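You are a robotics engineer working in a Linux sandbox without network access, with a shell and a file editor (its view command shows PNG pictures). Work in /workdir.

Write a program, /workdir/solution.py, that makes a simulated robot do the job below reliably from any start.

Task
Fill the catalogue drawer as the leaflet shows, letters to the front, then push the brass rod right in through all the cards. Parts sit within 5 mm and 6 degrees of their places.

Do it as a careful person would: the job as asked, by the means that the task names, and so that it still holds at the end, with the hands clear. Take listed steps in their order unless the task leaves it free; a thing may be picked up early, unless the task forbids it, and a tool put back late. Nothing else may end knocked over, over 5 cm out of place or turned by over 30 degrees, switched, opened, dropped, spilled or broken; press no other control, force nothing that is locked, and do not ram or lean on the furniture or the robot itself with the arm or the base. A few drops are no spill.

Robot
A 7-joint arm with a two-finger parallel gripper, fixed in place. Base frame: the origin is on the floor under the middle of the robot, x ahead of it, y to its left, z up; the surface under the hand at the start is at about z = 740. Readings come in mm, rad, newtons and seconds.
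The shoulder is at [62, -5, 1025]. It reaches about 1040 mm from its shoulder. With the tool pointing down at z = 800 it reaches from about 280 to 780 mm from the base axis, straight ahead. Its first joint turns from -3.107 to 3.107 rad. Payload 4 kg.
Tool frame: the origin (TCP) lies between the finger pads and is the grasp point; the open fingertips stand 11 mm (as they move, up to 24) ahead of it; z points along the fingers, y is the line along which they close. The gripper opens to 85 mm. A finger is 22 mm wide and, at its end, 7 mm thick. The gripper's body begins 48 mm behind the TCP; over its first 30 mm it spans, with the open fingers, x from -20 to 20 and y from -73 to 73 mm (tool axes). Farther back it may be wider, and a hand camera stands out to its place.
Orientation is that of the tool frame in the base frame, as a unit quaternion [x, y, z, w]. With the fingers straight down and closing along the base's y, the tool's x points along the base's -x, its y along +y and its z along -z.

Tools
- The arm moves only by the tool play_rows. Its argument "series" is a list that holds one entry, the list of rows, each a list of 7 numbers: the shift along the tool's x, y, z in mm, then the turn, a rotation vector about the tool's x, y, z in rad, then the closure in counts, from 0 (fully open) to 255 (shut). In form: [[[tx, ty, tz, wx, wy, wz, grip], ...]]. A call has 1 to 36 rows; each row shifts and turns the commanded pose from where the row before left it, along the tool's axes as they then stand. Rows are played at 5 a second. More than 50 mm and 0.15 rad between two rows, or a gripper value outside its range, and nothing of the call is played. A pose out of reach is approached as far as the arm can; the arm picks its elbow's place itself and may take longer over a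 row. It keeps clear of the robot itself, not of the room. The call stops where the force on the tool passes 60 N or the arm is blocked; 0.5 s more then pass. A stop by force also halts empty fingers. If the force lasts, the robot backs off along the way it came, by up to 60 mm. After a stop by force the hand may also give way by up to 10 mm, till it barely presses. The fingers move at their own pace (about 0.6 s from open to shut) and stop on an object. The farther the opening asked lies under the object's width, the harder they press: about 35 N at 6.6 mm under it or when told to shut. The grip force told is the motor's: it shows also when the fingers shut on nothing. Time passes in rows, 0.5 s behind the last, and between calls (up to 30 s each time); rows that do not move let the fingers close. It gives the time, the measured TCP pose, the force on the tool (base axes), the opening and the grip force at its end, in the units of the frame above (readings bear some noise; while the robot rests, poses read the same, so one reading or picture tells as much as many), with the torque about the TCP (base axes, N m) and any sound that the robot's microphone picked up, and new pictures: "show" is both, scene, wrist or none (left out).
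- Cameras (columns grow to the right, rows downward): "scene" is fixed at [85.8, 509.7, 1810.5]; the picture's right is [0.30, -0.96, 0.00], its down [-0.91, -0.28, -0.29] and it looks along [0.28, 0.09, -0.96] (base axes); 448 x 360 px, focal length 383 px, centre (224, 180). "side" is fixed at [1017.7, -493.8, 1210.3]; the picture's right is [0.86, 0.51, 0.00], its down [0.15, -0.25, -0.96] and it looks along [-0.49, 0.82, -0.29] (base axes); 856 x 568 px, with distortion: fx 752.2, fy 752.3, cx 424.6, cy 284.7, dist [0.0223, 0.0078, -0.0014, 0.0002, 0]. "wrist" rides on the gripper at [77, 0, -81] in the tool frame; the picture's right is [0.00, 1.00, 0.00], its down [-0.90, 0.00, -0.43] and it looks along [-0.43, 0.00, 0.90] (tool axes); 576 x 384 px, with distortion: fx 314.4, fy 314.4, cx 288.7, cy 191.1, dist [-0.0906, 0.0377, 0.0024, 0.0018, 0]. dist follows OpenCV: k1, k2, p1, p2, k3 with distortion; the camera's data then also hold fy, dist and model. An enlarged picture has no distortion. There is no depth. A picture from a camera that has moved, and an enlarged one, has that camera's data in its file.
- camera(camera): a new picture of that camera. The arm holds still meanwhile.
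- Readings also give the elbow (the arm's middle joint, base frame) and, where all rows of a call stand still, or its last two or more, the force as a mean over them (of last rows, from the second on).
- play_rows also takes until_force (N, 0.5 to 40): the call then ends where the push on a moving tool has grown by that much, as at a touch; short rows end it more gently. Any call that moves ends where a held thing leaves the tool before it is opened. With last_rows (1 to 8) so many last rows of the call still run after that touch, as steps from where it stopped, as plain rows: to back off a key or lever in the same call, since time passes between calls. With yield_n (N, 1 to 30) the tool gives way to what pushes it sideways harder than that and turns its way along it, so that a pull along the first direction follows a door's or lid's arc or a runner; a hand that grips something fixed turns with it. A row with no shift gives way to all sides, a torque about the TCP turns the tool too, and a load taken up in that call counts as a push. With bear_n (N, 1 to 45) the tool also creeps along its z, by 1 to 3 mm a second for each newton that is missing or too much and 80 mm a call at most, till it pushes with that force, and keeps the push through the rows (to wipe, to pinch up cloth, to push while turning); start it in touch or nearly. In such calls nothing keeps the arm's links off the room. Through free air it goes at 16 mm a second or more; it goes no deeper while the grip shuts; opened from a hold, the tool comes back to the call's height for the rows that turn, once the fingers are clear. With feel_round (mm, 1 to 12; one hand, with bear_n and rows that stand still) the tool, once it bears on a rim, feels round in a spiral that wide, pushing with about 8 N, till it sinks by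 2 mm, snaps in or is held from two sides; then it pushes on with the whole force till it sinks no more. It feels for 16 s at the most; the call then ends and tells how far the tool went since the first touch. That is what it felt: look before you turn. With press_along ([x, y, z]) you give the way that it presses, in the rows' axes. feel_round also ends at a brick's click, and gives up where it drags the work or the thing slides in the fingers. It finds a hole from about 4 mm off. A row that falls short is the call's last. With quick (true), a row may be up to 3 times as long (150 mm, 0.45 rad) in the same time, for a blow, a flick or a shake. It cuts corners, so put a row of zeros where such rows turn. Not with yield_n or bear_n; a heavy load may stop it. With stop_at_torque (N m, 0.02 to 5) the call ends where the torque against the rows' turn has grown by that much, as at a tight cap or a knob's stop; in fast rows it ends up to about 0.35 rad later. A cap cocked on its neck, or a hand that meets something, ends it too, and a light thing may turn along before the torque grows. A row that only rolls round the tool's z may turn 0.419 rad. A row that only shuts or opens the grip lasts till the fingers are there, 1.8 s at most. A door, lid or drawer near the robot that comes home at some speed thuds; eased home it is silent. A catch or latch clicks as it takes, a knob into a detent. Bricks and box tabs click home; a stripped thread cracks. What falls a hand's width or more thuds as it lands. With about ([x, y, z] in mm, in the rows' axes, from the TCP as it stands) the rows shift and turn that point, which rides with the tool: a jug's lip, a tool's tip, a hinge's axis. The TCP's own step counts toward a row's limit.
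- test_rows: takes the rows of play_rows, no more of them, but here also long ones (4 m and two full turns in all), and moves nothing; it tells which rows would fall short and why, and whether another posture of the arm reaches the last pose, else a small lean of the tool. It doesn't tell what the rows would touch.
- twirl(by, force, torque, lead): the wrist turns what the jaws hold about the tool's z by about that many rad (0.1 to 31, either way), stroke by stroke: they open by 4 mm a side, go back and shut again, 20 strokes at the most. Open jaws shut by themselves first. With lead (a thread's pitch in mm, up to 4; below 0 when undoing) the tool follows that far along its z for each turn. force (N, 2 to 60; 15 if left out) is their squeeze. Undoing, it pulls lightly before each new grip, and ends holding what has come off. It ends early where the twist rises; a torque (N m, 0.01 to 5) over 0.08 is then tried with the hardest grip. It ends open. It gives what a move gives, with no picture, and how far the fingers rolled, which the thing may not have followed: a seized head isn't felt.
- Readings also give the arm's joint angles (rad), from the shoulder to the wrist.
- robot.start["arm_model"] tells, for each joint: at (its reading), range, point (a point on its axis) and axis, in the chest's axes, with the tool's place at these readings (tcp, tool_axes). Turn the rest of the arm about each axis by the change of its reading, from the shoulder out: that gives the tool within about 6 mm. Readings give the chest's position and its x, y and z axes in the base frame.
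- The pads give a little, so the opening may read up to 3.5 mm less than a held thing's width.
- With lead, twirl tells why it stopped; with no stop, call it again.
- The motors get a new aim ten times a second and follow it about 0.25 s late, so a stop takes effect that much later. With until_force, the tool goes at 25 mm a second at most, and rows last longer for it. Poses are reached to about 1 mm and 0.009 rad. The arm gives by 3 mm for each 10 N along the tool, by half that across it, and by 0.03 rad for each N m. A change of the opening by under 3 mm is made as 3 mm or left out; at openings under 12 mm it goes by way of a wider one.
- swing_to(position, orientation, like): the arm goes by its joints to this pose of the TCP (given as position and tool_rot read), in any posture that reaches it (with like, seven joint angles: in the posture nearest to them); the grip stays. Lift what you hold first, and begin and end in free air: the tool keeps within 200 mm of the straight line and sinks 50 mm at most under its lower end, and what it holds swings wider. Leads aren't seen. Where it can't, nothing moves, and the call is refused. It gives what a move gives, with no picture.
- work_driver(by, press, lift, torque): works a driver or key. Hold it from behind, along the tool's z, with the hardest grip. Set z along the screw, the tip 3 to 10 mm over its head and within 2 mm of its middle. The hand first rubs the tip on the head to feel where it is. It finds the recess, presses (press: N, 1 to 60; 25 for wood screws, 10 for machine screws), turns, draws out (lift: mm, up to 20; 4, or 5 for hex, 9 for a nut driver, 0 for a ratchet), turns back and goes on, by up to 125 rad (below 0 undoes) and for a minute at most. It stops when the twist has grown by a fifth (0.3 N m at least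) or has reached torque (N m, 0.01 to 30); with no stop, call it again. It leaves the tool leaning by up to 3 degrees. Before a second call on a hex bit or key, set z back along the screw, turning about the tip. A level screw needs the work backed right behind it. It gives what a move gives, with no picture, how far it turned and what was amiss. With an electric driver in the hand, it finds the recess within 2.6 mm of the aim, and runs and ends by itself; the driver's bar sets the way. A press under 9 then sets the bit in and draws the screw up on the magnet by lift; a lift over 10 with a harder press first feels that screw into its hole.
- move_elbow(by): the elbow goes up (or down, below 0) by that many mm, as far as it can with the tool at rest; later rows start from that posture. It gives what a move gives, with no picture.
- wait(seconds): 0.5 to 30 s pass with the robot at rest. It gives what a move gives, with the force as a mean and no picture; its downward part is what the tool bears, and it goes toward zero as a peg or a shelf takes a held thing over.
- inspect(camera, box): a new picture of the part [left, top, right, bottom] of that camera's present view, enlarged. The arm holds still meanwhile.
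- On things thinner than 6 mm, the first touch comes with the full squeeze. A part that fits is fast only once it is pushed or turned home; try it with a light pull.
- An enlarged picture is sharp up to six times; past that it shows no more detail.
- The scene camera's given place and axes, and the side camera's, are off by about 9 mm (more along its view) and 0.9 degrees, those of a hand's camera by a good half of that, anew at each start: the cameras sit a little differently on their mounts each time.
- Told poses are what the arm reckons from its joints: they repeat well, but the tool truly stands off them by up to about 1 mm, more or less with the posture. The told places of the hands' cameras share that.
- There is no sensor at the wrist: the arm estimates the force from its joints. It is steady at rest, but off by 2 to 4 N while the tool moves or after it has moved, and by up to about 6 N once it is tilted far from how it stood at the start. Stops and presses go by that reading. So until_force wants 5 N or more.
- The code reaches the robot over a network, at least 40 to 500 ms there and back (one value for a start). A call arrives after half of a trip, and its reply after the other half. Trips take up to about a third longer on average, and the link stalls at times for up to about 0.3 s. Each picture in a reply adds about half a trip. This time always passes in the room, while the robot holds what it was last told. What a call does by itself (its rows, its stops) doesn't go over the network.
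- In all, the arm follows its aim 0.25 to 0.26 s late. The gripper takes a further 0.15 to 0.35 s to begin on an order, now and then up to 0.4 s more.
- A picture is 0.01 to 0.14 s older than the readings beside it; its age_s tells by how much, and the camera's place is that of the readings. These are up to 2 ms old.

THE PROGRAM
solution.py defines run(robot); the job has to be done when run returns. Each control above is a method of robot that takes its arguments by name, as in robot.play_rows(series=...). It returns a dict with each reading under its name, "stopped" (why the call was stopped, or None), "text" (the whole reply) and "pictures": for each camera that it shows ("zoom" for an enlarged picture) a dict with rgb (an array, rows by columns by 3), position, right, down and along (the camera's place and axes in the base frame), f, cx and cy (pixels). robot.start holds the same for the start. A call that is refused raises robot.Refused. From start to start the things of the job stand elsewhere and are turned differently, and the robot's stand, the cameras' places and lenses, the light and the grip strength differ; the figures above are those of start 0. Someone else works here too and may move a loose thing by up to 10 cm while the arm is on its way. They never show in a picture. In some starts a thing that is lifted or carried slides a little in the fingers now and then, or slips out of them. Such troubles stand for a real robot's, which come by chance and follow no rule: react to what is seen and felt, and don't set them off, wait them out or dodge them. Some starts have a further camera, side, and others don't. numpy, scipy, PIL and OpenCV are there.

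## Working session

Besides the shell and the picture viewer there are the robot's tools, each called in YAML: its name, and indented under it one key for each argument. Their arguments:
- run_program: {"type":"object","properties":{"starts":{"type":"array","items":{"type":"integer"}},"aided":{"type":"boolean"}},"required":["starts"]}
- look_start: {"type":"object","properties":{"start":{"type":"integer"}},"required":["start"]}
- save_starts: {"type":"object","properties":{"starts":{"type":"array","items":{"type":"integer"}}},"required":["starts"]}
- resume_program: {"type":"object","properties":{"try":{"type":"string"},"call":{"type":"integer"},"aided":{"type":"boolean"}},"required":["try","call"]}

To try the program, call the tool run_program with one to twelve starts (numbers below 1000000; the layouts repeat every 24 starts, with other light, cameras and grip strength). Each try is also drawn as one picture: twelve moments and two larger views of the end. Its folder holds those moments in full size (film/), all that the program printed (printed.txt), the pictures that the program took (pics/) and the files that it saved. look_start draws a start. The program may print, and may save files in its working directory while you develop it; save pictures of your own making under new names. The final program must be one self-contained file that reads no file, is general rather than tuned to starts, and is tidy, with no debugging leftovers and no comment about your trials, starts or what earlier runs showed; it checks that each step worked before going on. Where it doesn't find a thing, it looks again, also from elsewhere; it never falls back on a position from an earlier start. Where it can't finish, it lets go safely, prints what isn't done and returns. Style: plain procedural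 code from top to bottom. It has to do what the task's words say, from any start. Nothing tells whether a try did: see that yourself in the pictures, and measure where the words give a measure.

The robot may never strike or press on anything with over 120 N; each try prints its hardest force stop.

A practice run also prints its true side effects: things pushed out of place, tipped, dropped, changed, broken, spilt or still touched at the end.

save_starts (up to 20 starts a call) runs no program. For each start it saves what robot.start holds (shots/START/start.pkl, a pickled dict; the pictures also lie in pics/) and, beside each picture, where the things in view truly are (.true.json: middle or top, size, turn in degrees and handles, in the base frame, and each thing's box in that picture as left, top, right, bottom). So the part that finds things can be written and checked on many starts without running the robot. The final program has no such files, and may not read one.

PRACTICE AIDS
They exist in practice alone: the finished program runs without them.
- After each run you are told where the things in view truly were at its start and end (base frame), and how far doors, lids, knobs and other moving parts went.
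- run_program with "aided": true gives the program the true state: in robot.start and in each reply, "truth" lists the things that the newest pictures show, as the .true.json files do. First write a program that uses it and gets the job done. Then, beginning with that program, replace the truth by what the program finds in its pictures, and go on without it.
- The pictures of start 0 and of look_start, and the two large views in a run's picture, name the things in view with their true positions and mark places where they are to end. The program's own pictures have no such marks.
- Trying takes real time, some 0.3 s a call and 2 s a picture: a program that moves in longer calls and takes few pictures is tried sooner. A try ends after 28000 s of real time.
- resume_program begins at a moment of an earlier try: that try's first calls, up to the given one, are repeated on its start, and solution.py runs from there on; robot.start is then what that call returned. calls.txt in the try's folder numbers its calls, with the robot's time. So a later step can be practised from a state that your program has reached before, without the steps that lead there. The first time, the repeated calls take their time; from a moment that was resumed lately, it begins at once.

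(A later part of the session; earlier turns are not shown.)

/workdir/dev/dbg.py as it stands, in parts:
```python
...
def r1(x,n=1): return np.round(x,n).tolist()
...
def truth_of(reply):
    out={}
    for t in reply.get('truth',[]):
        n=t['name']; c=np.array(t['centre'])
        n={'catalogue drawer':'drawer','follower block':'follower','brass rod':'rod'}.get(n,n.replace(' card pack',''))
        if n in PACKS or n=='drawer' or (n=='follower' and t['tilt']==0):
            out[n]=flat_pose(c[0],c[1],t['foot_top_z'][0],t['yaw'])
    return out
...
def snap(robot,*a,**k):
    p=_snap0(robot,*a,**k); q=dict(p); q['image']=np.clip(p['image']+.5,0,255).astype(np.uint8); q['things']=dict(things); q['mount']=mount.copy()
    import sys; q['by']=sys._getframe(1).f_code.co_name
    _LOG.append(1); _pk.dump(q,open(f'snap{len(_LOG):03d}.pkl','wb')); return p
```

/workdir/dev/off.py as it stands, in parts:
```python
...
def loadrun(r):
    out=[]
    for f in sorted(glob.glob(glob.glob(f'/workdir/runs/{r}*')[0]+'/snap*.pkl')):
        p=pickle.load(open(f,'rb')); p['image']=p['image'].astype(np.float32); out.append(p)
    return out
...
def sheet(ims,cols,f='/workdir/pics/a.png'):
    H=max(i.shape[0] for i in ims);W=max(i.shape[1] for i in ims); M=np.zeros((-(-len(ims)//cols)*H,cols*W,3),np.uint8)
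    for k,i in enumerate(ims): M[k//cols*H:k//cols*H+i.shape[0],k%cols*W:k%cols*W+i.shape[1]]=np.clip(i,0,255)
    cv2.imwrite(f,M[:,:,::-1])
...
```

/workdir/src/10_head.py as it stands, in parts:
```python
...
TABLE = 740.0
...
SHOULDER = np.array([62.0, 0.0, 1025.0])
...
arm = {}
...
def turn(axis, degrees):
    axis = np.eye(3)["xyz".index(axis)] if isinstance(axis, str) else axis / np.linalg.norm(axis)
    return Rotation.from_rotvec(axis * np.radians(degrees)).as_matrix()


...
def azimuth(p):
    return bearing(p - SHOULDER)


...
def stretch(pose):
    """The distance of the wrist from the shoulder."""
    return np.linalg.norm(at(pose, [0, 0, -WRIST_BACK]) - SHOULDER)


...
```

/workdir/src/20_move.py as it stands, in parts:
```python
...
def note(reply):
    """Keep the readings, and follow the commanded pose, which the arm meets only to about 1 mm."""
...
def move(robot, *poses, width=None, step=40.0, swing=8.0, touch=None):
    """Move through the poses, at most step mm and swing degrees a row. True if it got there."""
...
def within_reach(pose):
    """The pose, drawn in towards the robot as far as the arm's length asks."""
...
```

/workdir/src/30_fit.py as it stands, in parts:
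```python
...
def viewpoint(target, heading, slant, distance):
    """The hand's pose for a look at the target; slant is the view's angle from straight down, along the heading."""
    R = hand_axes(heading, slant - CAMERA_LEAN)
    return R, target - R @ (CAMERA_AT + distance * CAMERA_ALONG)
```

```bash
cd /workdir; cat dev/dbg.py dev/off.py dev/e1.py dev/mont.py
```

```text
# ---- dev only
import pickle as _pk
_N=[0]
def r1(x,n=1): return np.round(x,n).tolist()
def rel(a,b):
    R,p=chain(inverse(a),b); return r1(p),r1(np.degrees(Rotation.from_matrix(R).as_rotvec()))
def overlay(pic,scene,tag,k=1.5):
    im=cv2.resize(np.clip(pic['image'],0,255).astype(np.uint8),None,fx=k,fy=k,interpolation=cv2.INTER_CUBIC)
    for n in scene:
        P,_=outline(n,scene[n],eye(pic)[1]); P=P[visible(pic,P,scene)]
        for u in project(pic,P): cv2.circle(im,tuple(int(v) for v in (u+.5)*k),1,(0,255,255),-1)
    _N[0]+=1; cv2.imwrite(f'ov{_N[0]:03d}_{tag}.png',im[:,:,::-1])
def truth_of(reply):
    out={}
    for t in reply.get('truth',[]):
        n=t['name']; c=np.array(t['centre'])
        n={'catalogue drawer':'drawer','follower block':'follower','brass rod':'rod'}.get(n,n.replace(' card pack',''))
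        if n in PACKS or n=='drawer' or (n=='follower' and t['tilt']==0):
            out[n]=flat_pose(c[0],c[1],t['foot_top_z'][0],t['yaw'])
    return out
def side(robot,P,z,cam='side'):
    c=robot.start['pictures'].get(cam) or robot.camera(camera=cam)['pictures'][cam]; H,W=c['rgb'].shape[:2]
    d=np.array(P)-c['position']; u=c['cx']+c['f']*(d@c['right'])/(d@c['along']); v=c['cy']+c['f']*(d@c['down'])/(d@c['along'])
    u=np.clip(u,W/2/z,W-W/2/z); v=np.clip(v,H/2/z,H-H/2/z)
    return robot.inspect(camera=cam,box=[float(x) for x in(u-W/2/z,v-H/2/z,u+W/2/z,v+H/2/z)])
_LOG=[]
_snap0=snap
def snap(robot,*a,**k):
    p=_snap0(robot,*a,**k); q=dict(p); q['image']=np.clip(p['image']+.5,0,255).astype(np.uint8); q['things']=dict(things); q['mount']=mount.copy()
    import sys; q['by']=sys._getframe(1).f_code.co_name
    _LOG.append(1); _pk.dump(q,open(f'snap{len(_LOG):03d}.pkl','wb')); return p
import glob,pickle,sys,os
import numpy as np
_src=''.join(open(f).read() for f in sorted(glob.glob('/workdir/src/*.py')))
exec(_src)
_d=open('/workdir/dev/dbg.py').read(); exec(_d[:_d.index('_LOG=[]')])
def loadrun(r):
    out=[]
    for f in sorted(glob.glob(glob.glob(f'/workdir/runs/{r}*')[0]+'/snap*.pkl')):
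        p=pickle.load(open(f,'rb')); p['image']=p['image'].astype(np.float32); out.append(p)
    return out
def drawn(pic,scene,k=1.0):
    im=cv2.resize(np.clip(pic['image'],0,255).astype(np.uint8),None,fx=k,fy=k,interpolation=cv2.INTER_CUBIC)
    for n in scene:
        P,_=outline(n,scene[n],eye(pic)[1]); P=P[visible(pic,P,scene)]
        for u in project(pic,P): cv2.circle(im,tuple(int(v) for v in (u+.5)*k),1,(0,255,255),-1)
    return im
def sheet(ims,cols,f='/workdir/pics/a.png'):
    H=max(i.shape[0] for i in ims);W=max(i.shape[1] for i in ims); M=np.zeros((-(-len(ims)//cols)*H,cols*W,3),np.uint8)
    for k,i in enumerate(ims): M[k//cols*H:k//cols*H+i.shape[0],k%cols*W:k%cols*W+i.shape[1]]=np.clip(i,0,255)
    cv2.imwrite(f,M[:,:,::-1])
def rect(pic,pose,o,u,v,U,V,k=4,grid=10,gain=1):
    a,b=np.meshgrid(np.arange(U[0],U[1],1/k)+.5/k,np.arange(V[1],V[0],-1/k)-.5/k)
    P=at(pose,np.array(o)+a[...,None]*np.array(u)+b[...,None]*np.array(v))
    im=np.clip(colours_at(pic,project(pic,P))*gain,0,255).astype(np.uint8).copy()
    for x in range(int(np.ceil(U[0]/grid))*grid,int(U[1]),grid):
        for y in range(int(np.ceil(V[0]/grid))*grid,int(V[1]),grid):
            cv2.circle(im,(int((x-U[0])*k),int((V[1]-y)*k)),1 if x and y else 2,(0,255,255),-1)
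    return im

def run(robot):
    note(robot.start); arm['grip']=0.; w=robot.start['pictures']['wrist']; arm['frame']=w['rgb'].shape[1::-1]; arm['focal']=w['f']
    things.update(truth_of(robot.start)); T=dict(things)
    mid=(things['red'][1]+things['grey'][1])/2; a=azimuth(mid)
    pics=[]
    for tgt,h,s,d in ((things['grey'][1],a+200,-10,400),(things['drawer'][1],a+180,-15,400),(things['red'][1],a+160,-10,400),(things['red'][1],a+90,20,300),(things['grey'][1],a-90,20,300)):
        ok=move(robot,viewpoint(tgt+[0,0,40],h,s,d),width=0); pics.append(snap(robot)); print(ok,r1(arm['pose'][1]),stretch(arm['pose']))
    print(fit(pics,things,{n:RESTING for n in things},(8,6,5,4,3,2,1.5,1,1),True),r1(mount[:3]),r1(mount[3:]*1e3))
    for n in things: print(n,rel(T[n],things[n]))
    for p in pics: overlay(p,things,'cal',1)
    D=things['drawer']; goal=flat_pose(*(SHOULDER+turn('z',a)[:,0]*565)[:2],TABLE,a-90)
    g=(hand_axes(90),np.array([67.5,-20,44]))
    travel(robot,raised(chain(D,g),50),width=35); move(robot,chain(D,g),step=15); jaws(robot,SHUT)
    move(robot,raised(chain(D,g),6),raised(chain(goal,g),6),chain(goal,g),step=15); jaws(robot,35)
    things['drawer']=goal
    for k,n in enumerate(PACKS):
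        P=things[n]; sd=1 if azimuth(P[1])>a else -1
        for pitch in range(0,35,3):
            R=hand_axes(0 if sd>0 else 180,-pitch); g=(R,np.array([0,0,PACK_HIGH-22.])-24*R[:,2])
            if stretch(chain(P,g))<712: break
        travel(robot,within_reach(raised(chain(P,g),110)),width=50)
        pic=snap(robot); q=fit([pic],things,{n:RESTING}); print(n,'pitch',pitch,q,rel(P,things[n])); P=things[n]
        move(robot,raised(chain(P,g),35)); move(robot,chain(P,g),step=12); w=jaws(robot,SHUT)
        inhand=chain(inverse(arm['pose']),P); gi=inverse(inhand)
        D=things['drawer']; y=FRONT_IN+22*k+11+(30 if k==0 else 18)
        slot=lambda x,z,tilt=0,D_=None: chain(things['drawer'],(turn('y',tilt),np.array([x,y,z])))
        move(robot,raised(arm['aim'],25),step=10)
        ok=travel(robot,chain(slot(0,RIM+12),gi),height=945); print(' w',w,arm['width'],ok,arm['stopped'])
        pic=snap(robot); things[n]=chain(arm['pose'],inhand); before=things[n]
        for m in list(PACKS)[:k]: pass
        shift_search([pic],'drawer',things); q=fit([pic],things,{n:np.array([3,.5,3,.01,.1,.01]),'drawer':RESTING}); print(' ',q,'inhand',rel(before,things[n]),'drawer',rel(D,things['drawer']))
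        overlay(pic,things,n+'_hover')
        gi=chain(inverse(things[n]),arm['pose'])
        t=5; s=np.sin(np.radians(t))*62.5
        ok=move(robot,chain(slot(-1.5,RIM+s+4,t),gi),chain(slot(-1.5,RIM+s-4,t),gi),chain(slot(1.2,RIM-s+3,t),gi),step=4,touch=8)
        print('  pre',ok,rel(things['drawer'],chain(arm['pose'],inverse(gi))),arm['force'])
        ok=move(robot,chain(slot(1.0,RIM-s-3,t),gi),chain(slot(0,RIM-20),gi),chain(slot(0,FLOOR+.3),gi),step=5,touch=12)
        print('  in',ok,rel(things['drawer'],chain(arm['pose'],inverse(gi))),arm['force'])
        jaws(robot,28); things[n]=slot(0,FLOOR)
        move(robot,raised(arm['aim'],45),step=15); move(robot,raised(arm['aim'],50),width=0)
        pic=snap(robot); D=things['drawer']; q=fit([pic],things,{n:RESTING,'drawer':RESTING}); print('  placed',q,rel(things['drawer'],things[n]),'drawer',rel(D,things['drawer']))
        D=things['drawer']; want=FRONT_IN+22*(k+1)
        if k<5:
            R=hand_axes(-90,13); tip=tip_ahead(50)
            push=lambda yy,z: chain(D,(R,np.array([0,yy,FLOOR+z])-R@[-11,0,tip]))
            travel(robot,push(y+11+4,100),height=900,width=50); print('  stretch',stretch(push(y+15,10)))
            move(robot,push(y+11+4,10),step=20)
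            move(robot,push(want+8,10),step=4)
            side(robot,D[1]+[0,0,60],4)
            ok=move(robot,push(want-1.5,10),step=3); print('  push',ok,arm['force'])
            move(robot,push(want+6,10),push(want+6,130),step=25)
        else:
            R=hand_axes(0 if sd>0 else 180)
            push=lambda yy,z: chain(D,(R,np.array([0,yy+12.5,FLOOR+z+24.4])))
            zz=44
            move(robot,push(y+11+4,100),push(y+11+4,zz),step=20)
            move(robot,push(want+8,zz),step=3)
            side(robot,D[1]+[0,0,60],4)
            ok=move(robot,push(want-1.5,zz),step=3); print('  push',ok,arm['force'])
            move(robot,push(want+5,zz),push(want+5,160),step=25)
        things[n]=chain(D,(np.eye(3),np.array([0,FRONT_IN+22*k+11,FLOOR])))
        pic=snap(robot); shift_search([pic],'drawer',things)
        for j,m in enumerate(list(PACKS)[:k+1]): things[m]=chain(things['drawer'],(np.eye(3),np.array([0,FRONT_IN+22*j+11,FLOOR])))
        q=fit([pic],things,{m:RESTING for m in ['drawer']+list(PACKS)[:k+1]}); print('  pushed',q[n],q['drawer'],rel(things['drawer'],things[n]),'want',FRONT_IN+22*k+11,'drawer',rel(D,things['drawer']))
        overlay(pic,things,n+'_pushed')
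import sys,cv2,numpy as np
out=sys.argv[1]; cols=int(sys.argv[2]); sc=float(sys.argv[3]); fs=sys.argv[4:]
ims=[cv2.imread(f) for f in fs]
ims=[cv2.resize(i,None,fx=sc,fy=sc,interpolation=cv2.INTER_CUBIC if sc>1 else cv2.INTER_AREA) for i in ims]
H=max(i.shape[0] for i in ims);W=max(i.shape[1] for i in ims)
rows=-(-len(ims)//cols)
M=np.zeros((rows*H,cols*W,3),np.uint8)
for k,i in enumerate(ims):
    M[k//cols*H:k//cols*H+i.shape[0],k%cols*W:k%cols*W+i.shape[1]]=i
    cv2.putText(M,fs[k].split('/')[-1][:-4],(k%cols*W+3,k//cols*H+14),0,0.5,(0,255,255),1)
cv2.imwrite(out,M)
```

```bash
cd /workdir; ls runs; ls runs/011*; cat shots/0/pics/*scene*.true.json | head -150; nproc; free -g
```

```text
003_start7
004_start7
005_start7
006_start7
007_start0
008_start7
009_start7
010_start7
011_start6
calls.txt
film
film.png
pics
printed.txt
snap001.pkl
snap002.pkl
snap003.pkl
snap004.pkl
snap005.pkl
snap006.pkl
snap007.pkl
snap008.pkl
snap009.pkl
snap010.pkl
snap011.pkl
snap012.pkl
snap013.pkl
snap014.pkl
snap015.pkl
snap016.pkl
snap017.pkl
snap018.pkl
snap019.pkl
snap020.pkl
snap021.pkl
solution.py
{"time_s": 0.0, "things": [{"name": "catalogue drawer", "centre": [442.0, 554.0, 789.0], "size": [151.0, 190.0, 98.0], "yaw": 154.0, "tilt": 0, "foot_top_z": [740.0, 838.0], "box": [207, 118, 292, 209]}, {"name": "red card pack", "centre": [589.0, 354.0, 797.0], "size": [125.0, 22.0, 91.0], "yaw": -41.0, "tilt": 0, "foot_top_z": [752.0, 843.0], "box": [310, 120, 356, 157]}, {"name": "yellow card pack", "centre": [204.0, 614.0, 797.0], "size": [125.0, 22.0, 91.0], "yaw": -47.0, "tilt": 0, "foot_top_z": [752.0, 843.0], "box": [177, 223, 225, 254]}, {"name": "green card pack", "centre": [638.0, 411.0, 797.0], "size": [125.0, 22.0, 91.0], "yaw": -41.0, "tilt": 0, "foot_top_z": [752.0, 843.0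], "box": [295, 100, 342, 137]}, {"name": "blue card pack", "centre": [314.0, 717.0, 797.0], "size": [125.0, 22.0, 91.0], "yaw": -47.0, "tilt": 0, "foot_top_z": [752.0, 843.0], "box": [155, 173, 203, 205]}, {"name": "pink card pack", "centre": [540.0, 298.0, 797.0], "size": [125.0, 22.0, 91.0], "yaw": -41.0, "tilt": 0, "foot_top_z": [752.0, 843.0], "box": [325, 144, 371, 178]}, {"name": "grey card pack", "centre": [259.0, 666.0, 797.0], "size": [125.0, 22.0, 91.0], "yaw": -47.0, "tilt": 0, "foot_top_z": [752.0, 843.0], "box": [166, 197, 214, 229]}, {"name": "follower block", "centre": [91.0, 819.0, 755.0], "size": [125.0, 30.0, 100.0], "yaw": 30.0, "tilt": 90, "foot_top_z": [740.0, 770.0], "box": [98, 229, 140, 282]}, {"name": "brass rod", "centre": [710.0, 303.0, 768.0], "size": [16.0, 16.0, 216.0], "yaw": -41.0, "tilt": 90, "foot_top_z": [759.0, 778.0], "box": [335, 83, 369, 126]}, {"name": "card and rod board", "centre": [619.0, 328.0, 756.0], "size": [240.0, 230.0, 32.0], "yaw": -41.0, "tilt": 0, "foot_top_z": [740.0, 772.0], "box": [284, 90, 384, 190]}]}2
               total        used        free      shared  buff/cache   available
Mem:               3           0           3           0           0           3
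Swap:              0           0           0
```

View /workdir/start0/pics/000_side.png

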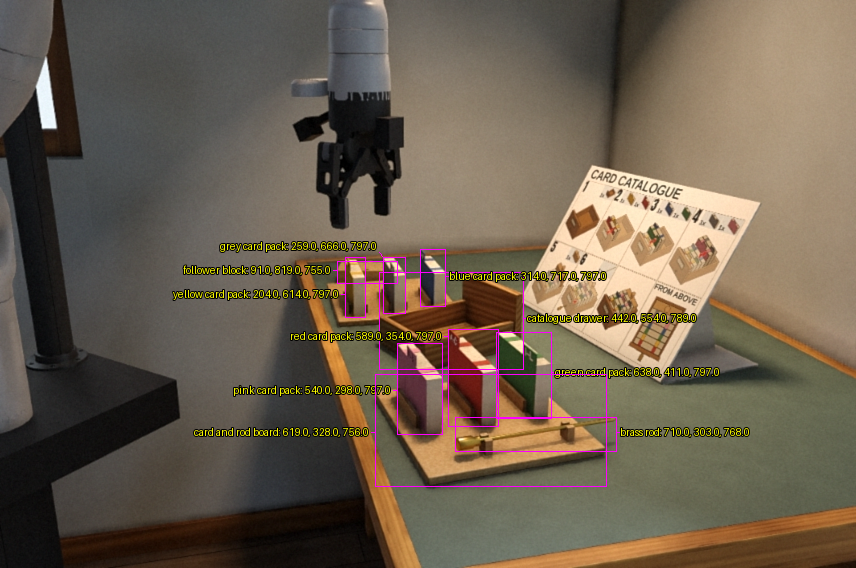

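```bash
cd /workdir; cat > dev/e4.py <<'EOF'

def run(robot):
    note(robot.start); arm['grip']=0.; w=robot.start['pictures']['wrist']; arm['frame']=w['rgb'].shape[1::-1]; arm['focal']=w['f']
    c=robot.start['pictures']['scene']; o=np.array(c['position']); d=np.array(c['along']); mid=o+d*(TABLE-o[2])/d[2]; a0=azimuth(mid)
    for da in (-30,3,36):
        a=a0+da; tgt=SHOULDER+turn('z',a)[:,0]*620; tgt[2]=TABLE
        ok=move(robot,viewpoint(tgt,a+180,-20,490),width=85); snap(robot); print(ok,r1(arm['pose'][1]),round(stretch(arm['pose'])))
    for da,h in ((20,100),(-15,260)):
        a=a0+da; tgt=SHOULDER+turn('z',a)[:,0]*580; tgt[2]=TABLE
        ok=move(robot,viewpoint(tgt,a+h,15,400),width=85); snap(robot); print(ok,r1(arm['pose'][1]),round(stretch(arm['pose'])))
EOF
./mk dev/dbg.py dev/e4.py
```

```text
(no output)
```

run_program:
  starts: [0]
  aided: true

```text
start 0: the program ran to its end; ended at 19 s after 10 calls; force stops 0; side effects: none; picture: runs/012_start0/film.png
truly, at the start (base frame, mm): catalogue drawer middle [442.0, 554.0, 789.0], turned 154.0 degrees; red card pack middle [589.0, 354.0, 797.0], turned -41.0 degrees; yellow card pack middle [204.0, 614.0, 797.0], turned -47.0 degrees; green card pack middle [638.0, 411.0, 797.0], turned -41.0 degrees; blue card pack middle [314.0, 717.0, 797.0], turned -47.0 degrees; pink card pack middle [540.0, 298.0, 797.0], turned -41.0 degrees; grey card pack middle [259.0, 666.0, 797.0], turned -47.0 degrees; follower block middle [91.0, 819.0, 755.0], turned 30.0 degrees; brass rod middle [710.0, 303.0, 768.0], turned -41.0 degrees; card and rod board middle [619.0, 328.0, 756.0], turned -41.0 degrees
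truly, at the end (base frame, mm): catalogue drawer middle [442.0, 554.0, 789.0], turned 154.0 degrees; red card pack middle [589.0, 354.0, 797.0], turned -41.0 degrees; yellow card pack middle [204.0, 614.0, 797.0], turned -47.0 degrees; green card pack middle [638.0, 411.0, 797.0], turned -41.0 degrees; blue card pack middle [314.0, 717.0, 797.0], turned -47.0 degrees; pink card pack middle [540.0, 298.0, 797.0], turned -41.0 degrees; grey card pack middle [259.0, 666.0, 797.0], turned -47.0 degrees; follower block middle [91.0, 819.0, 755.0], turned 30.0 degrees; brass rod middle [710.0, 303.0, 768.0], turned -41.0 degrees; card and rod board middle [619.0, 328.0, 756.0], turned -41.0 degrees; card board middle [232.0, 695.0, 755.0], turned -47.0 degrees
True [452.5, 236.1, 1089.1] 367
True [260.5, 410.2, 1088.8] 365
True [4.9, 452.6, 1088.3] 365
True [193.7, 573.7, 1031.9] 656
True [439.0, 453.0, 1032.2] 657
```

```bash
cd /workdir; cat runs/012*/calls.txt; python -c "
exec(open('dev/off.py').read())
P=loadrun('012'); sheet([p['image'] for p in P],3)"
```

```text
1 5.7 s play_rows
2 5.8 s inspect
3 8.1 s play_rows
4 8.2 s inspect
5 10.4 s play_rows
6 10.5 s inspect
7 14.8 s play_rows
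8 14.9 s inspect
9 19.1 s play_rows
10 19.2 s inspect
```

View /workdir/pics/a.png

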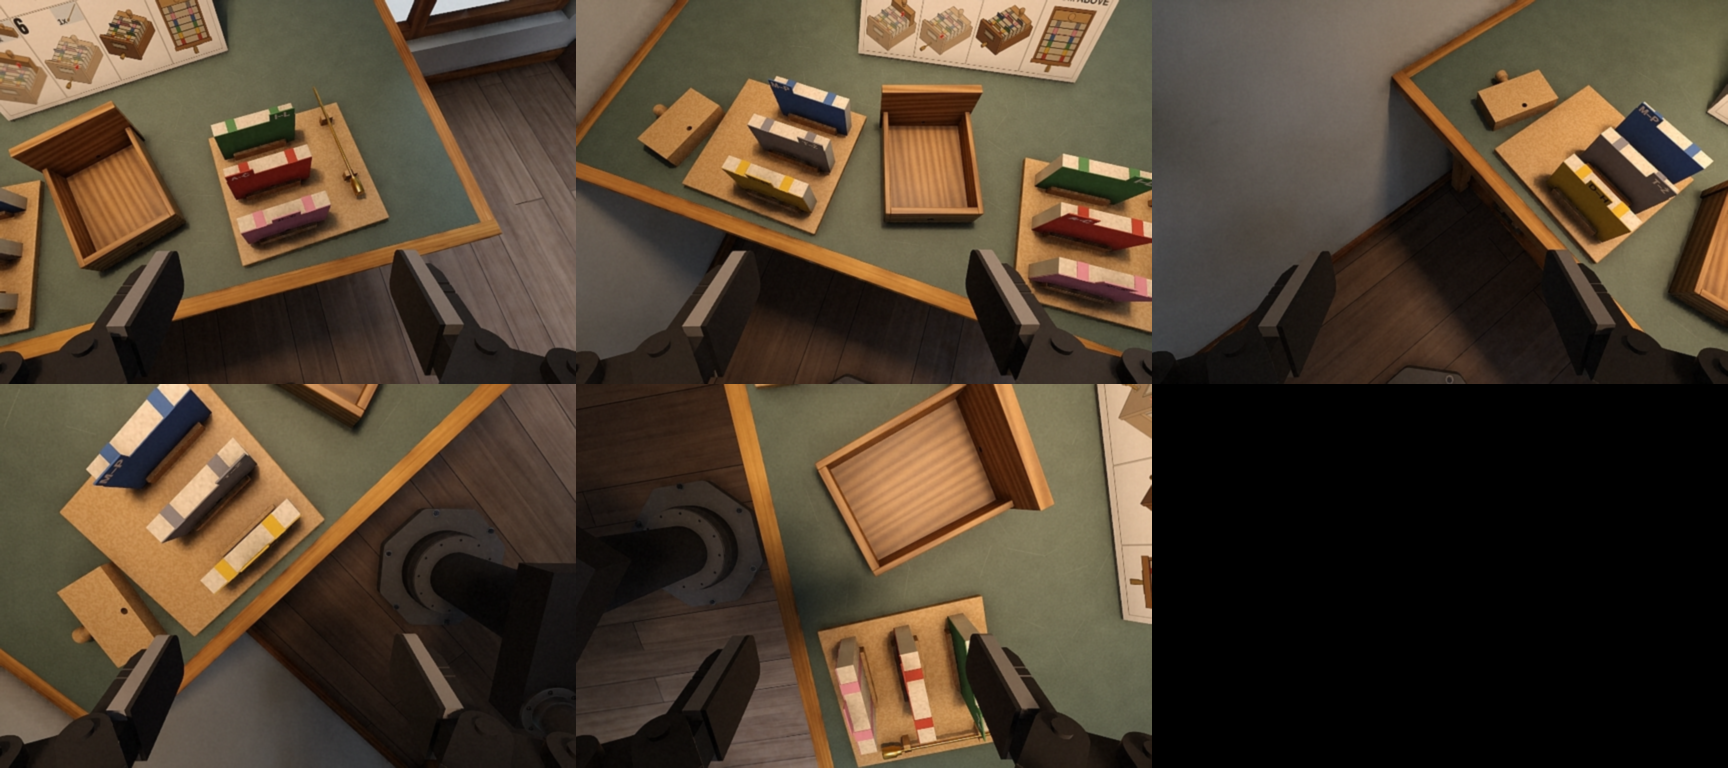

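```bash
cd /workdir; cat > dev/e4.py <<'EOF'

def run(robot):
    note(robot.start); arm['grip']=0.; w=robot.start['pictures']['wrist']; arm['frame']=w['rgb'].shape[1::-1]; arm['focal']=w['f']
    c=robot.start['pictures']['scene']; o=np.array(c['position']); d=np.array(c['along']); mid=o+d*(TABLE-o[2])/d[2]; a0=azimuth(mid)
    TR={t['name']:t for t in robot.start['truth']}
    insp=robot.inspect
    class Rb:
        def inspect(s,**k):
            r=insp(**k); TR.update({t['name']:t for t in r.get('truth',[])}); return r
    for da in (-32,-4,24):
        a=a0+da; tgt=SHOULDER+turn('z',a)[:,0]*620; tgt[2]=TABLE
        ok=move(robot,viewpoint(tgt,a+180,-20,490),width=85); snap(Rb()); print(ok,r1(arm['pose'][1]),round(stretch(arm['pose'])))
    T=truth_of({'truth':TR.values()})
    for n,h in (('grey',100),('red',260)):
        tgt=(T[n][1]+T['drawer'][1])/2; a=azimuth(tgt)
        ok=move(robot,within_reach(viewpoint(tgt,a+h,15,400)),width=85); snap(Rb()); print(ok,r1(arm['pose'][1]),round(stretch(arm['pose'])))
    _pk.dump(TR,open('truth.pkl','wb'))
EOF
./mk dev/dbg.py dev/e4.py
```

```text
(no output)
```

run_program:
  starts: [0,1,2,3,4,5,6,7,8,9,10,11]
  aided: true

```text
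start 0: the program ran to its end; ended at 19 s after 10 calls; force stops 0; side effects: none; picture: runs/013_start0/film.png
truly, at the start (base frame, mm): catalogue drawer middle [442.0, 554.0, 789.0], turned 154.0 degrees; red card pack middle [589.0, 354.0, 797.0], turned -41.0 degrees; yellow card pack middle [204.0, 614.0, 797.0], turned -47.0 degrees; green card pack middle [638.0, 411.0, 797.0], turned -41.0 degrees; blue card pack middle [314.0, 717.0, 797.0], turned -47.0 degrees; pink card pack middle [540.0, 298.0, 797.0], turned -41.0 degrees; grey card pack middle [259.0, 666.0, 797.0], turned -47.0 degrees; follower block middle [91.0, 819.0, 755.0], turned 30.0 degrees; brass rod middle [710.0, 303.0, 768.0], turned -41.0 degrees; card and rod board middle [619.0, 328.0, 756.0], turned -41.0 degrees
truly, at the end (base frame, mm): catalogue drawer middle [442.0, 554.0, 789.0], turned 154.0 degrees; red card pack middle [589.0, 354.0, 797.0], turned -41.0 degrees; yellow card pack middle [204.0, 614.0, 797.0], turned -47.0 degrees; green card pack middle [638.0, 411.0, 797.0], turned -41.0 degrees; blue card pack middle [314.0, 717.0, 797.0], turned -47.0 degrees; pink card pack middle [540.0, 298.0, 797.0], turned -41.0 degrees; grey card pack middle [259.0, 666.0, 797.0], turned -47.0 degrees; follower block middle [91.0, 819.0, 755.0], turned 30.0 degrees; brass rod middle [710.0, 303.0, 768.0], turned -41.0 degrees; card and rod board middle [619.0, 328.0, 756.0], turned -41.0 degrees; catalogue leaflet middle [675.0, 784.0, 873.0], turned -36.0 degrees; card board middle [232.0, 695.0, 755.0], turned -47.0 degrees
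True [461.0, 222.1, 1088.9] 366
True [309.2, 383.7, 1088.5] 366
True [99.9, 453.8, 1089.4] 367
True [377.9, 574.7, 1038.4] 720
True [490.4, 489.3, 1038.3] 713

start 1: the program ran to its end; ended at 21 s after 10 calls; force stops 0; side effects: none; picture: runs/013_start1/film.png
truly, at the start (base frame, mm): catalogue drawer middle [499.0, 464.0, 789.0], turned -63.0 degrees; red card pack middle [583.0, 225.0, 797.0], turned -48.0 degrees; yellow card pack middle [223.0, 475.0, 797.0], turned -45.0 degrees; green card pack middle [639.0, 275.0, 797.0], turned -48.0 degrees; blue card pack middle [329.0, 581.0, 797.0], turned -45.0 degrees; pink card pack middle [528.0, 175.0, 797.0], turned -48.0 degrees; grey card pack middle [276.0, 528.0, 797.0], turned -45.0 degrees; follower block middle [123.0, 668.0, 790.0], turned -154.0 degrees; brass rod middle [698.0, 159.0, 768.0], turned -48.0 degrees; card and rod board middle [610.0, 195.0, 756.0], turned -48.0 degrees
truly, at the end (base frame, mm): catalogue drawer middle [499.0, 464.0, 789.0], turned -63.0 degrees; red card pack middle [583.0, 225.0, 797.0], turned -48.0 degrees; yellow card pack middle [223.0, 475.0, 797.0], turned -45.0 degrees; green card pack middle [639.0, 275.0, 797.0], turned -48.0 degrees; blue card pack middle [329.0, 581.0, 797.0], turned -45.0 degrees; pink card pack middle [528.0, 175.0, 797.0], turned -48.0 degrees; grey card pack middle [276.0, 528.0, 797.0], turned -45.0 degrees; follower block middle [123.0, 668.0, 790.0], turned -154.0 degrees; brass rod middle [698.0, 159.0, 768.0], turned -48.0 degrees; card and rod board middle [610.0, 195.0, 756.0], turned -48.0 degrees; catalogue leaflet middle [752.0, 563.0, 873.0], turned -45.0 degrees; card board middle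 [247.0, 556.0, 755.0], turned -45.0 degrees
True [489.0, 159.8, 1088.4] 365
True [364.2, 342.6, 1088.4] 367
True [168.1, 443.6, 1089.0] 366
True [426.5, 479.3, 1038.6] 671
True [522.2, 382.9, 1038.4] 667

start 2: the program ran to its end; ended at 19 s after 10 calls; force stops 0; side effects: none; picture: runs/013_start2/film.png
truly, at the start (base frame, mm): catalogue drawer middle [343.0, 583.0, 789.0], turned -50.0 degrees; red card pack middle [403.0, 320.0, 797.0], turned -45.0 degrees; yellow card pack middle [20.0, 587.0, 797.0], turned -56.0 degrees; green card pack middle [456.0, 373.0, 797.0], turned -45.0 degrees; blue card pack middle [144.0, 671.0, 797.0], turned -56.0 degrees; pink card pack middle [350.0, 267.0, 797.0], turned -45.0 degrees; grey card pack middle [82.0, 629.0, 797.0], turned -56.0 degrees; follower block middle [68.0, 800.0, 802.0], turned -11.0 degrees; brass rod middle [520.0, 259.0, 768.0], turned -45.0 degrees
truly, at the end (base frame, mm): catalogue drawer middle [343.0, 583.0, 789.0], turned -50.0 degrees; red card pack middle [403.0, 320.0, 797.0], turned -45.0 degrees; yellow card pack middle [20.0, 587.0, 797.0], turned -56.0 degrees; green card pack middle [456.0, 373.0, 797.0], turned -45.0 degrees; blue card pack middle [144.0, 671.0, 797.0], turned -56.0 degrees; pink card pack middle [350.0, 267.0, 797.0], turned -45.0 degrees; grey card pack middle [82.0, 629.0, 797.0], turned -56.0 degrees; follower block middle [68.0, 800.0, 802.0], turned -11.0 degrees; brass rod middle [520.0, 259.0, 768.0], turned -45.0 degrees; card and rod board middle [431.0, 291.0, 756.0], turned -45.0 degrees; catalogue leaflet middle [554.0, 728.0, 873.0], turned -48.0 degrees; card board middle [59.0, 662.0, 755.0], turned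 -56.0 degrees
True [395.4, 311.6, 1089.5] 367
True [209.3, 431.7, 1088.2] 366
True [-10.2, 449.7, 1088.4] 367
True [254.6, 604.0, 1039.4] 700
True [342.5, 481.7, 1038.2] 632

start 3: the program ran to its end; ended at 22 s after 10 calls; force stops 0; side effects: none; picture: runs/013_start3/film.png
truly, at the start (base frame, mm): catalogue drawer middle [429.0, 578.0, 789.0], turned -48.0 degrees; red card pack middle [471.0, 312.0, 797.0], turned -33.0 degrees; yellow card pack middle [111.0, 571.0, 797.0], turned -45.0 degrees; green card pack middle [511.0, 375.0, 797.0], turned -33.0 degrees; blue card pack middle [217.0, 676.0, 797.0], turned -45.0 degrees; pink card pack middle [430.0, 249.0, 797.0], turned -33.0 degrees; grey card pack middle [164.0, 624.0, 797.0], turned -45.0 degrees; follower block middle [135.0, 756.0, 802.0], turned -151.0 degrees; brass rod middle [598.0, 278.0, 768.0], turned -33.0 degrees; card board middle [136.0, 652.0, 755.0], turned -45.0 degrees
truly, at the end (base frame, mm): catalogue drawer middle [429.0, 578.0, 789.0], turned -48.0 degrees; red card pack middle [471.0, 312.0, 797.0], turned -33.0 degrees; yellow card pack middle [111.0, 571.0, 797.0], turned -45.0 degrees; green card pack middle [511.0, 375.0, 797.0], turned -33.0 degrees; blue card pack middle [217.0, 676.0, 797.0], turned -45.0 degrees; pink card pack middle [430.0, 249.0, 797.0], turned -33.0 degrees; grey card pack middle [164.0, 624.0, 797.0], turned -45.0 degrees; follower block middle [135.0, 756.0, 802.0], turned -151.0 degrees; brass rod middle [598.0, 278.0, 768.0], turned -33.0 degrees; card and rod board middle [505.0, 290.0, 756.0], turned -33.0 degrees; catalogue leaflet middle [606.0, 756.0, 873.0], turned -45.0 degrees; card board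 middle [136.0, 652.0, 755.0], turned -45.0 degrees
True [440.6, 254.0, 1089.0] 367
True [276.5, 402.9, 1088.0] 366
True [62.7, 455.9, 1088.6] 367
True [337.5, 592.8, 1038.8] 716
True [423.0, 478.5, 1038.3] 669

start 4: the program ran to its end; ended at 21 s after 10 calls; force stops 0; side effects: none; picture: runs/013_start4/film.png
truly, at the start (base frame, mm): catalogue drawer middle [431.0, 453.0, 789.0], turned -17.0 degrees; red card pack middle [515.0, 210.0, 797.0], turned -42.0 degrees; yellow card pack middle [143.0, 485.0, 797.0], turned -44.0 degrees; green card pack middle [565.0, 266.0, 797.0], turned -42.0 degrees; blue card pack middle [247.0, 593.0, 797.0], turned -44.0 degrees; pink card pack middle [465.0, 155.0, 797.0], turned -42.0 degrees; grey card pack middle [195.0, 539.0, 797.0], turned -44.0 degrees; follower block middle [69.0, 594.0, 802.0], turned -158.0 degrees; brass rod middle [635.0, 156.0, 768.0], turned -42.0 degrees; card and rod board middle [545.0, 184.0, 756.0], turned -42.0 degrees
truly, at the end (base frame, mm): catalogue drawer middle [431.0, 453.0, 789.0], turned -17.0 degrees; red card pack middle [515.0, 210.0, 797.0], turned -42.0 degrees; yellow card pack middle [143.0, 485.0, 797.0], turned -44.0 degrees; green card pack middle [565.0, 266.0, 797.0], turned -42.0 degrees; blue card pack middle [247.0, 593.0, 797.0], turned -44.0 degrees; pink card pack middle [465.0, 155.0, 797.0], turned -42.0 degrees; grey card pack middle [195.0, 539.0, 797.0], turned -44.0 degrees; follower block middle [69.0, 594.0, 802.0], turned -158.0 degrees; brass rod middle [635.0, 156.0, 768.0], turned -42.0 degrees; card and rod board middle [545.0, 184.0, 756.0], turned -42.0 degrees; catalogue leaflet middle [696.0, 588.0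, 873.0], turned -38.0 degrees
True [477.4, 188.4, 1088.2] 367
True [339.5, 362.0, 1089.1] 367
True [136.1, 449.3, 1088.9] 367
True [353.3, 483.8, 1038.2] 639
True [451.8, 369.2, 1038.1] 614

start 5: the program ran to its end; ended at 24 s after 10 calls; force stops 0; side effects: none; picture: runs/013_start5/film.png
truly, at the start (base frame, mm): catalogue drawer middle [461.0, 462.0, 789.0], turned -38.0 degrees; red card pack middle [507.0, 208.0, 797.0], turned -42.0 degrees; yellow card pack middle [132.0, 485.0, 797.0], turned -57.0 degrees; green card pack middle [557.0, 264.0, 797.0], turned -42.0 degrees; blue card pack middle [258.0, 566.0, 797.0], turned -57.0 degrees; pink card pack middle [457.0, 151.0, 797.0], turned -42.0 degrees; grey card pack middle [195.0, 526.0, 797.0], turned -57.0 degrees; follower block middle [110.0, 728.0, 790.0], turned 79.0 degrees; brass rod middle [628.0, 154.0, 768.0], turned -42.0 degrees; card and rod board middle [537.0, 181.0, 756.0], turned -42.0 degrees
truly, at the end (base frame, mm): catalogue drawer middle [461.0, 462.0, 789.0], turned -38.0 degrees; red card pack middle [507.0, 208.0, 797.0], turned -42.0 degrees; yellow card pack middle [132.0, 485.0, 797.0], turned -57.0 degrees; green card pack middle [557.0, 264.0, 797.0], turned -42.0 degrees; blue card pack middle [258.0, 566.0, 797.0], turned -57.0 degrees; pink card pack middle [457.0, 151.0, 797.0], turned -42.0 degrees; grey card pack middle [195.0, 526.0, 797.0], turned -57.0 degrees; follower block middle [110.0, 728.0, 790.0], turned 79.0 degrees; brass rod middle [628.0, 154.0, 768.0], turned -42.0 degrees; card and rod board middle [537.0, 181.0, 756.0], turned -42.0 degrees; catalogue leaflet middle [618.0, 667.0, 873.0], turned -37.0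 degrees
True [475.9, 192.6, 1088.7] 367
True [335.8, 364.1, 1088.6] 366
True [133.2, 450.7, 1089.4] 368
True [368.7, 480.9, 1039.0] 644
True [464.2, 372.5, 1038.9] 624

start 6: the program ran to its end; ended at 19 s after 10 calls; force stops 0; side effects: none; picture: runs/013_start6/film.png
truly, at the start (base frame, mm): catalogue drawer middle [345.0, 427.0, 789.0], turned -45.0 degrees; red card pack middle [438.0, 231.0, 797.0], turned -34.0 degrees; yellow card pack middle [50.0, 476.0, 797.0], turned -46.0 degrees; green card pack middle [480.0, 293.0, 797.0], turned -34.0 degrees; blue card pack middle [157.0, 581.0, 797.0], turned -46.0 degrees; pink card pack middle [396.0, 168.0, 797.0], turned -34.0 degrees; grey card pack middle [103.0, 528.0, 797.0], turned -46.0 degrees; follower block middle [-38.0, 529.0, 802.0], turned 39.0 degrees; brass rod middle [565.0, 194.0, 768.0], turned -34.0 degrees; card board middle [76.0, 557.0, 755.0], turned -46.0 degrees
truly, at the end (base frame, mm): catalogue drawer middle [345.0, 427.0, 789.0], turned -45.0 degrees; red card pack middle [438.0, 231.0, 797.0], turned -34.0 degrees; yellow card pack middle [50.0, 476.0, 797.0], turned -46.0 degrees; green card pack middle [480.0, 293.0, 797.0], turned -34.0 degrees; blue card pack middle [157.0, 581.0, 797.0], turned -46.0 degrees; pink card pack middle [396.0, 168.0, 797.0], turned -34.0 degrees; grey card pack middle [103.0, 528.0, 797.0], turned -46.0 degrees; follower block middle [-38.0, 529.0, 802.0], turned 39.0 degrees; brass rod middle [565.0, 194.0, 768.0], turned -34.0 degrees; card and rod board middle [471.0, 208.0, 756.0], turned -34.0 degrees; catalogue leaflet middle [545.0, 599.0, 873.0], turned -28.0 degrees
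True [426.4, 275.0, 1088.2] 368
True [254.3, 414.6, 1088.2] 366
True [37.6, 455.8, 1089.3] 367
True [266.4, 471.9, 1038.9] 595
True [366.7, 364.7, 1038.2] 560

start 7: the program ran to its end; ended at 20 s after 10 calls; force stops 0; side effects: none; picture: runs/013_start7/film.png
truly, at the start (base frame, mm): catalogue drawer middle [537.0, 457.0, 789.0], turned -61.0 degrees; red card pack middle [575.0, 212.0, 797.0], turned -44.0 degrees; yellow card pack middle [207.0, 462.0, 797.0], turned -44.0 degrees; green card pack middle [627.0, 266.0, 797.0], turned -44.0 degrees; blue card pack middle [311.0, 570.0, 797.0], turned -44.0 degrees; pink card pack middle [522.0, 158.0, 797.0], turned -44.0 degrees; grey card pack middle [259.0, 516.0, 797.0], turned -44.0 degrees; follower block middle [128.0, 597.0, 802.0], turned -146.0 degrees; brass rod middle [693.0, 153.0, 768.0], turned -44.0 degrees; card board middle [230.0, 543.0, 755.0], turned -44.0 degrees
truly, at the end (base frame, mm): catalogue drawer middle [537.0, 457.0, 789.0], turned -61.0 degrees; red card pack middle [575.0, 212.0, 797.0], turned -44.0 degrees; yellow card pack middle [207.0, 462.0, 797.0], turned -44.0 degrees; green card pack middle [627.0, 266.0, 797.0], turned -44.0 degrees; blue card pack middle [311.0, 570.0, 797.0], turned -44.0 degrees; pink card pack middle [522.0, 158.0, 797.0], turned -44.0 degrees; grey card pack middle [259.0, 516.0, 797.0], turned -44.0 degrees; follower block middle [128.0, 597.0, 802.0], turned -146.0 degrees; brass rod middle [693.0, 153.0, 768.0], turned -44.0 degrees; card and rod board middle [603.0, 184.0, 756.0], turned -44.0 degrees; catalogue leaflet middle [749.0, 597.0, 873.0], turned -48.0 degrees
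True [497.9, 131.2, 1088.1] 366
True [385.5, 321.4, 1088.8] 367
True [197.8, 435.5, 1088.3] 365
True [436.5, 468.4, 1038.6] 669
True [539.8, 372.6, 1038.6] 674

start 8: the program ran to its end; ended at 22 s after 10 calls; force stops 0; side effects: none; picture: runs/013_start8/film.png
truly, at the start (base frame, mm): catalogue drawer middle [428.0, 372.0, 789.0], turned -124.0 degrees; red card pack middle [519.0, 142.0, 797.0], turned -49.0 degrees; yellow card pack middle [152.0, 404.0, 797.0], turned -45.0 degrees; green card pack middle [576.0, 192.0, 797.0], turned -49.0 degrees; blue card pack middle [258.0, 510.0, 797.0], turned -45.0 degrees; pink card pack middle [462.0, 93.0, 797.0], turned -49.0 degrees; grey card pack middle [205.0, 457.0, 797.0], turned -45.0 degrees; follower block middle [192.0, 622.0, 802.0], turned 21.0 degrees; brass rod middle [632.0, 74.0, 768.0], turned -49.0 degrees; card board middle [177.0, 485.0, 755.0], turned -45.0 degrees
truly, at the end (base frame, mm): catalogue drawer middle [428.0, 372.0, 789.0], turned -124.0 degrees; red card pack middle [519.0, 142.0, 797.0], turned -49.0 degrees; yellow card pack middle [152.0, 404.0, 797.0], turned -45.0 degrees; green card pack middle [576.0, 192.0, 797.0], turned -49.0 degrees; blue card pack middle [258.0, 510.0, 797.0], turned -45.0 degrees; pink card pack middle [462.0, 93.0, 797.0], turned -49.0 degrees; grey card pack middle [205.0, 457.0, 797.0], turned -45.0 degrees; follower block middle [192.0, 622.0, 802.0], turned 21.0 degrees; brass rod middle [632.0, 74.0, 768.0], turned -49.0 degrees; card and rod board middle [545.0, 112.0, 756.0], turned -49.0 degrees; catalogue leaflet middle [584.0, 630.0, 873.0], turned -36.0 degrees; card board middle [177.0, 485.0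, 755.0], turned -45.0 degrees
True [502.1, 120.4, 1088.3] 366
True [393.1, 313.0, 1088.8] 366
True [208.1, 431.7, 1089.1] 366
True [356.4, 399.3, 1039.3] 581
True [457.1, 296.3, 1039.1] 578

start 9: the program ran to its end; ended at 21 s after 10 calls; force stops 0; side effects: none; picture: runs/013_start9/film.png
truly, at the start (base frame, mm): catalogue drawer middle [395.0, 503.0, 789.0], turned -21.0 degrees; red card pack middle [479.0, 247.0, 797.0], turned -44.0 degrees; yellow card pack middle [113.0, 517.0, 797.0], turned -38.0 degrees; green card pack middle [531.0, 302.0, 797.0], turned -44.0 degrees; blue card pack middle [206.0, 635.0, 797.0], turned -38.0 degrees; pink card pack middle [427.0, 193.0, 797.0], turned -44.0 degrees; grey card pack middle [159.0, 576.0, 797.0], turned -38.0 degrees; follower block middle [-93.0, 635.0, 755.0], turned 80.0 degrees; brass rod middle [598.0, 190.0, 768.0], turned -44.0 degrees; card board middle [128.0, 601.0, 755.0], turned -38.0 degrees
truly, at the end (base frame, mm): catalogue drawer middle [395.0, 503.0, 789.0], turned -21.0 degrees; red card pack middle [479.0, 247.0, 797.0], turned -44.0 degrees; yellow card pack middle [113.0, 517.0, 797.0], turned -38.0 degrees; green card pack middle [531.0, 302.0, 797.0], turned -44.0 degrees; blue card pack middle [206.0, 635.0, 797.0], turned -38.0 degrees; pink card pack middle [427.0, 193.0, 797.0], turned -44.0 degrees; grey card pack middle [159.0, 576.0, 797.0], turned -38.0 degrees; follower block middle [-93.0, 635.0, 755.0], turned 80.0 degrees; brass rod middle [598.0, 190.0, 768.0], turned -44.0 degrees; card and rod board middle [508.0, 220.0, 756.0], turned -44.0 degrees; catalogue leaflet middle [616.0, 664.0, 873.0], turned -37.0 degrees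; card board middle [128.0, 601.0, 755.0], turned -38.0 degrees
True [445.0, 247.8, 1089.5] 368
True [283.6, 398.8, 1087.9] 366
True [71.2, 456.6, 1088.9] 367
True [318.6, 531.0, 1038.3] 659
True [412.7, 409.6, 1038.7] 616

start 10: the program ran to its end; ended at 23 s after 10 calls; force stops 0; side effects: none; picture: runs/013_start10/film.png
truly, at the start (base frame, mm): catalogue drawer middle [715.0, 103.0, 789.0], turned -95.0 degrees; red card pack middle [552.0, -84.0, 797.0], turned -87.0 degrees; yellow card pack middle [479.0, 327.0, 797.0], turned -86.0 degrees; green card pack middle [627.0, -80.0, 797.0], turned -87.0 degrees; blue card pack middle [628.0, 339.0, 797.0], turned -86.0 degrees; pink card pack middle [478.0, -88.0, 797.0], turned -87.0 degrees; grey card pack middle [554.0, 333.0, 797.0], turned -86.0 degrees; follower block middle [486.0, 487.0, 802.0], turned 131.0 degrees; brass rod middle [599.0, -207.0, 768.0], turned -87.0 degrees; card board middle [551.0, 373.0, 755.0], turned -86.0 degrees
truly, at the end (base frame, mm): catalogue drawer middle [715.0, 103.0, 789.0], turned -95.0 degrees; red card pack middle [552.0, -84.0, 797.0], turned -87.0 degrees; yellow card pack middle [479.0, 327.0, 797.0], turned -86.0 degrees; green card pack middle [627.0, -80.0, 797.0], turned -87.0 degrees; blue card pack middle [628.0, 339.0, 797.0], turned -86.0 degrees; pink card pack middle [478.0, -88.0, 797.0], turned -87.0 degrees; grey card pack middle [554.0, 333.0, 797.0], turned -86.0 degrees; follower block middle [486.0, 487.0, 802.0], turned 131.0 degrees; brass rod middle [599.0, -207.0, 768.0], turned -87.0 degrees; card and rod board middle [554.0, -124.0, 756.0], turned -87.0 degrees; catalogue leaflet middle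 [964.0, 51.0, 873.0], turned -88.0 degrees; card board middle [551.0, 373.0, 755.0], turned -86.0 degrees
True [500.0, -128.6, 1089.2] 367
True [508.9, 93.0, 1088.0] 365
True [412.9, 291.8, 1088.4] 367
True [656.4, 180.8, 1039.4] 689
True [640.4, 51.9, 1038.8] 652

start 11: the program ran to its end; ended at 20 s after 10 calls; force stops 0; side effects: none; picture: runs/013_start11/film.png
truly, at the start (base frame, mm): catalogue drawer middle [486.0, 577.0, 789.0], turned -49.0 degrees; red card pack middle [523.0, 325.0, 797.0], turned -36.0 degrees; yellow card pack middle [176.0, 591.0, 797.0], turned -46.0 degrees; green card pack middle [567.0, 386.0, 797.0], turned -36.0 degrees; blue card pack middle [284.0, 696.0, 797.0], turned -46.0 degrees; pink card pack middle [479.0, 264.0, 797.0], turned -36.0 degrees; grey card pack middle [230.0, 643.0, 797.0], turned -46.0 degrees; follower block middle [45.0, 791.0, 755.0], turned 26.0 degrees; brass rod middle [649.0, 284.0, 768.0], turned -36.0 degrees; card and rod board middle [556.0, 302.0, 756.0], turned -36.0 degrees
truly, at the end (base frame, mm): catalogue drawer middle [486.0, 577.0, 789.0], turned -49.0 degrees; red card pack middle [523.0, 325.0, 797.0], turned -36.0 degrees; yellow card pack middle [176.0, 591.0, 797.0], turned -46.0 degrees; green card pack middle [567.0, 386.0, 797.0], turned -36.0 degrees; blue card pack middle [284.0, 696.0, 797.0], turned -46.0 degrees; pink card pack middle [479.0, 264.0, 797.0], turned -36.0 degrees; grey card pack middle [230.0, 643.0, 797.0], turned -46.0 degrees; follower block middle [45.0, 791.0, 755.0], turned 26.0 degrees; brass rod middle [649.0, 284.0, 768.0], turned -36.0 degrees; card and rod board middle [556.0, 302.0, 756.0], turned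 -36.0 degrees; catalogue leaflet middle [684.0, 689.0, 873.0], turned -46.0 degrees; card board middle [202.0, 672.0, 755.0], turned -46.0 degrees
True [450.3, 239.0, 1089.6] 367
True [292.1, 393.7, 1088.8] 366
True [80.0, 455.8, 1089.7] 368
True [385.0, 573.4, 1038.5] 721
True [479.8, 486.2, 1039.0] 707
```

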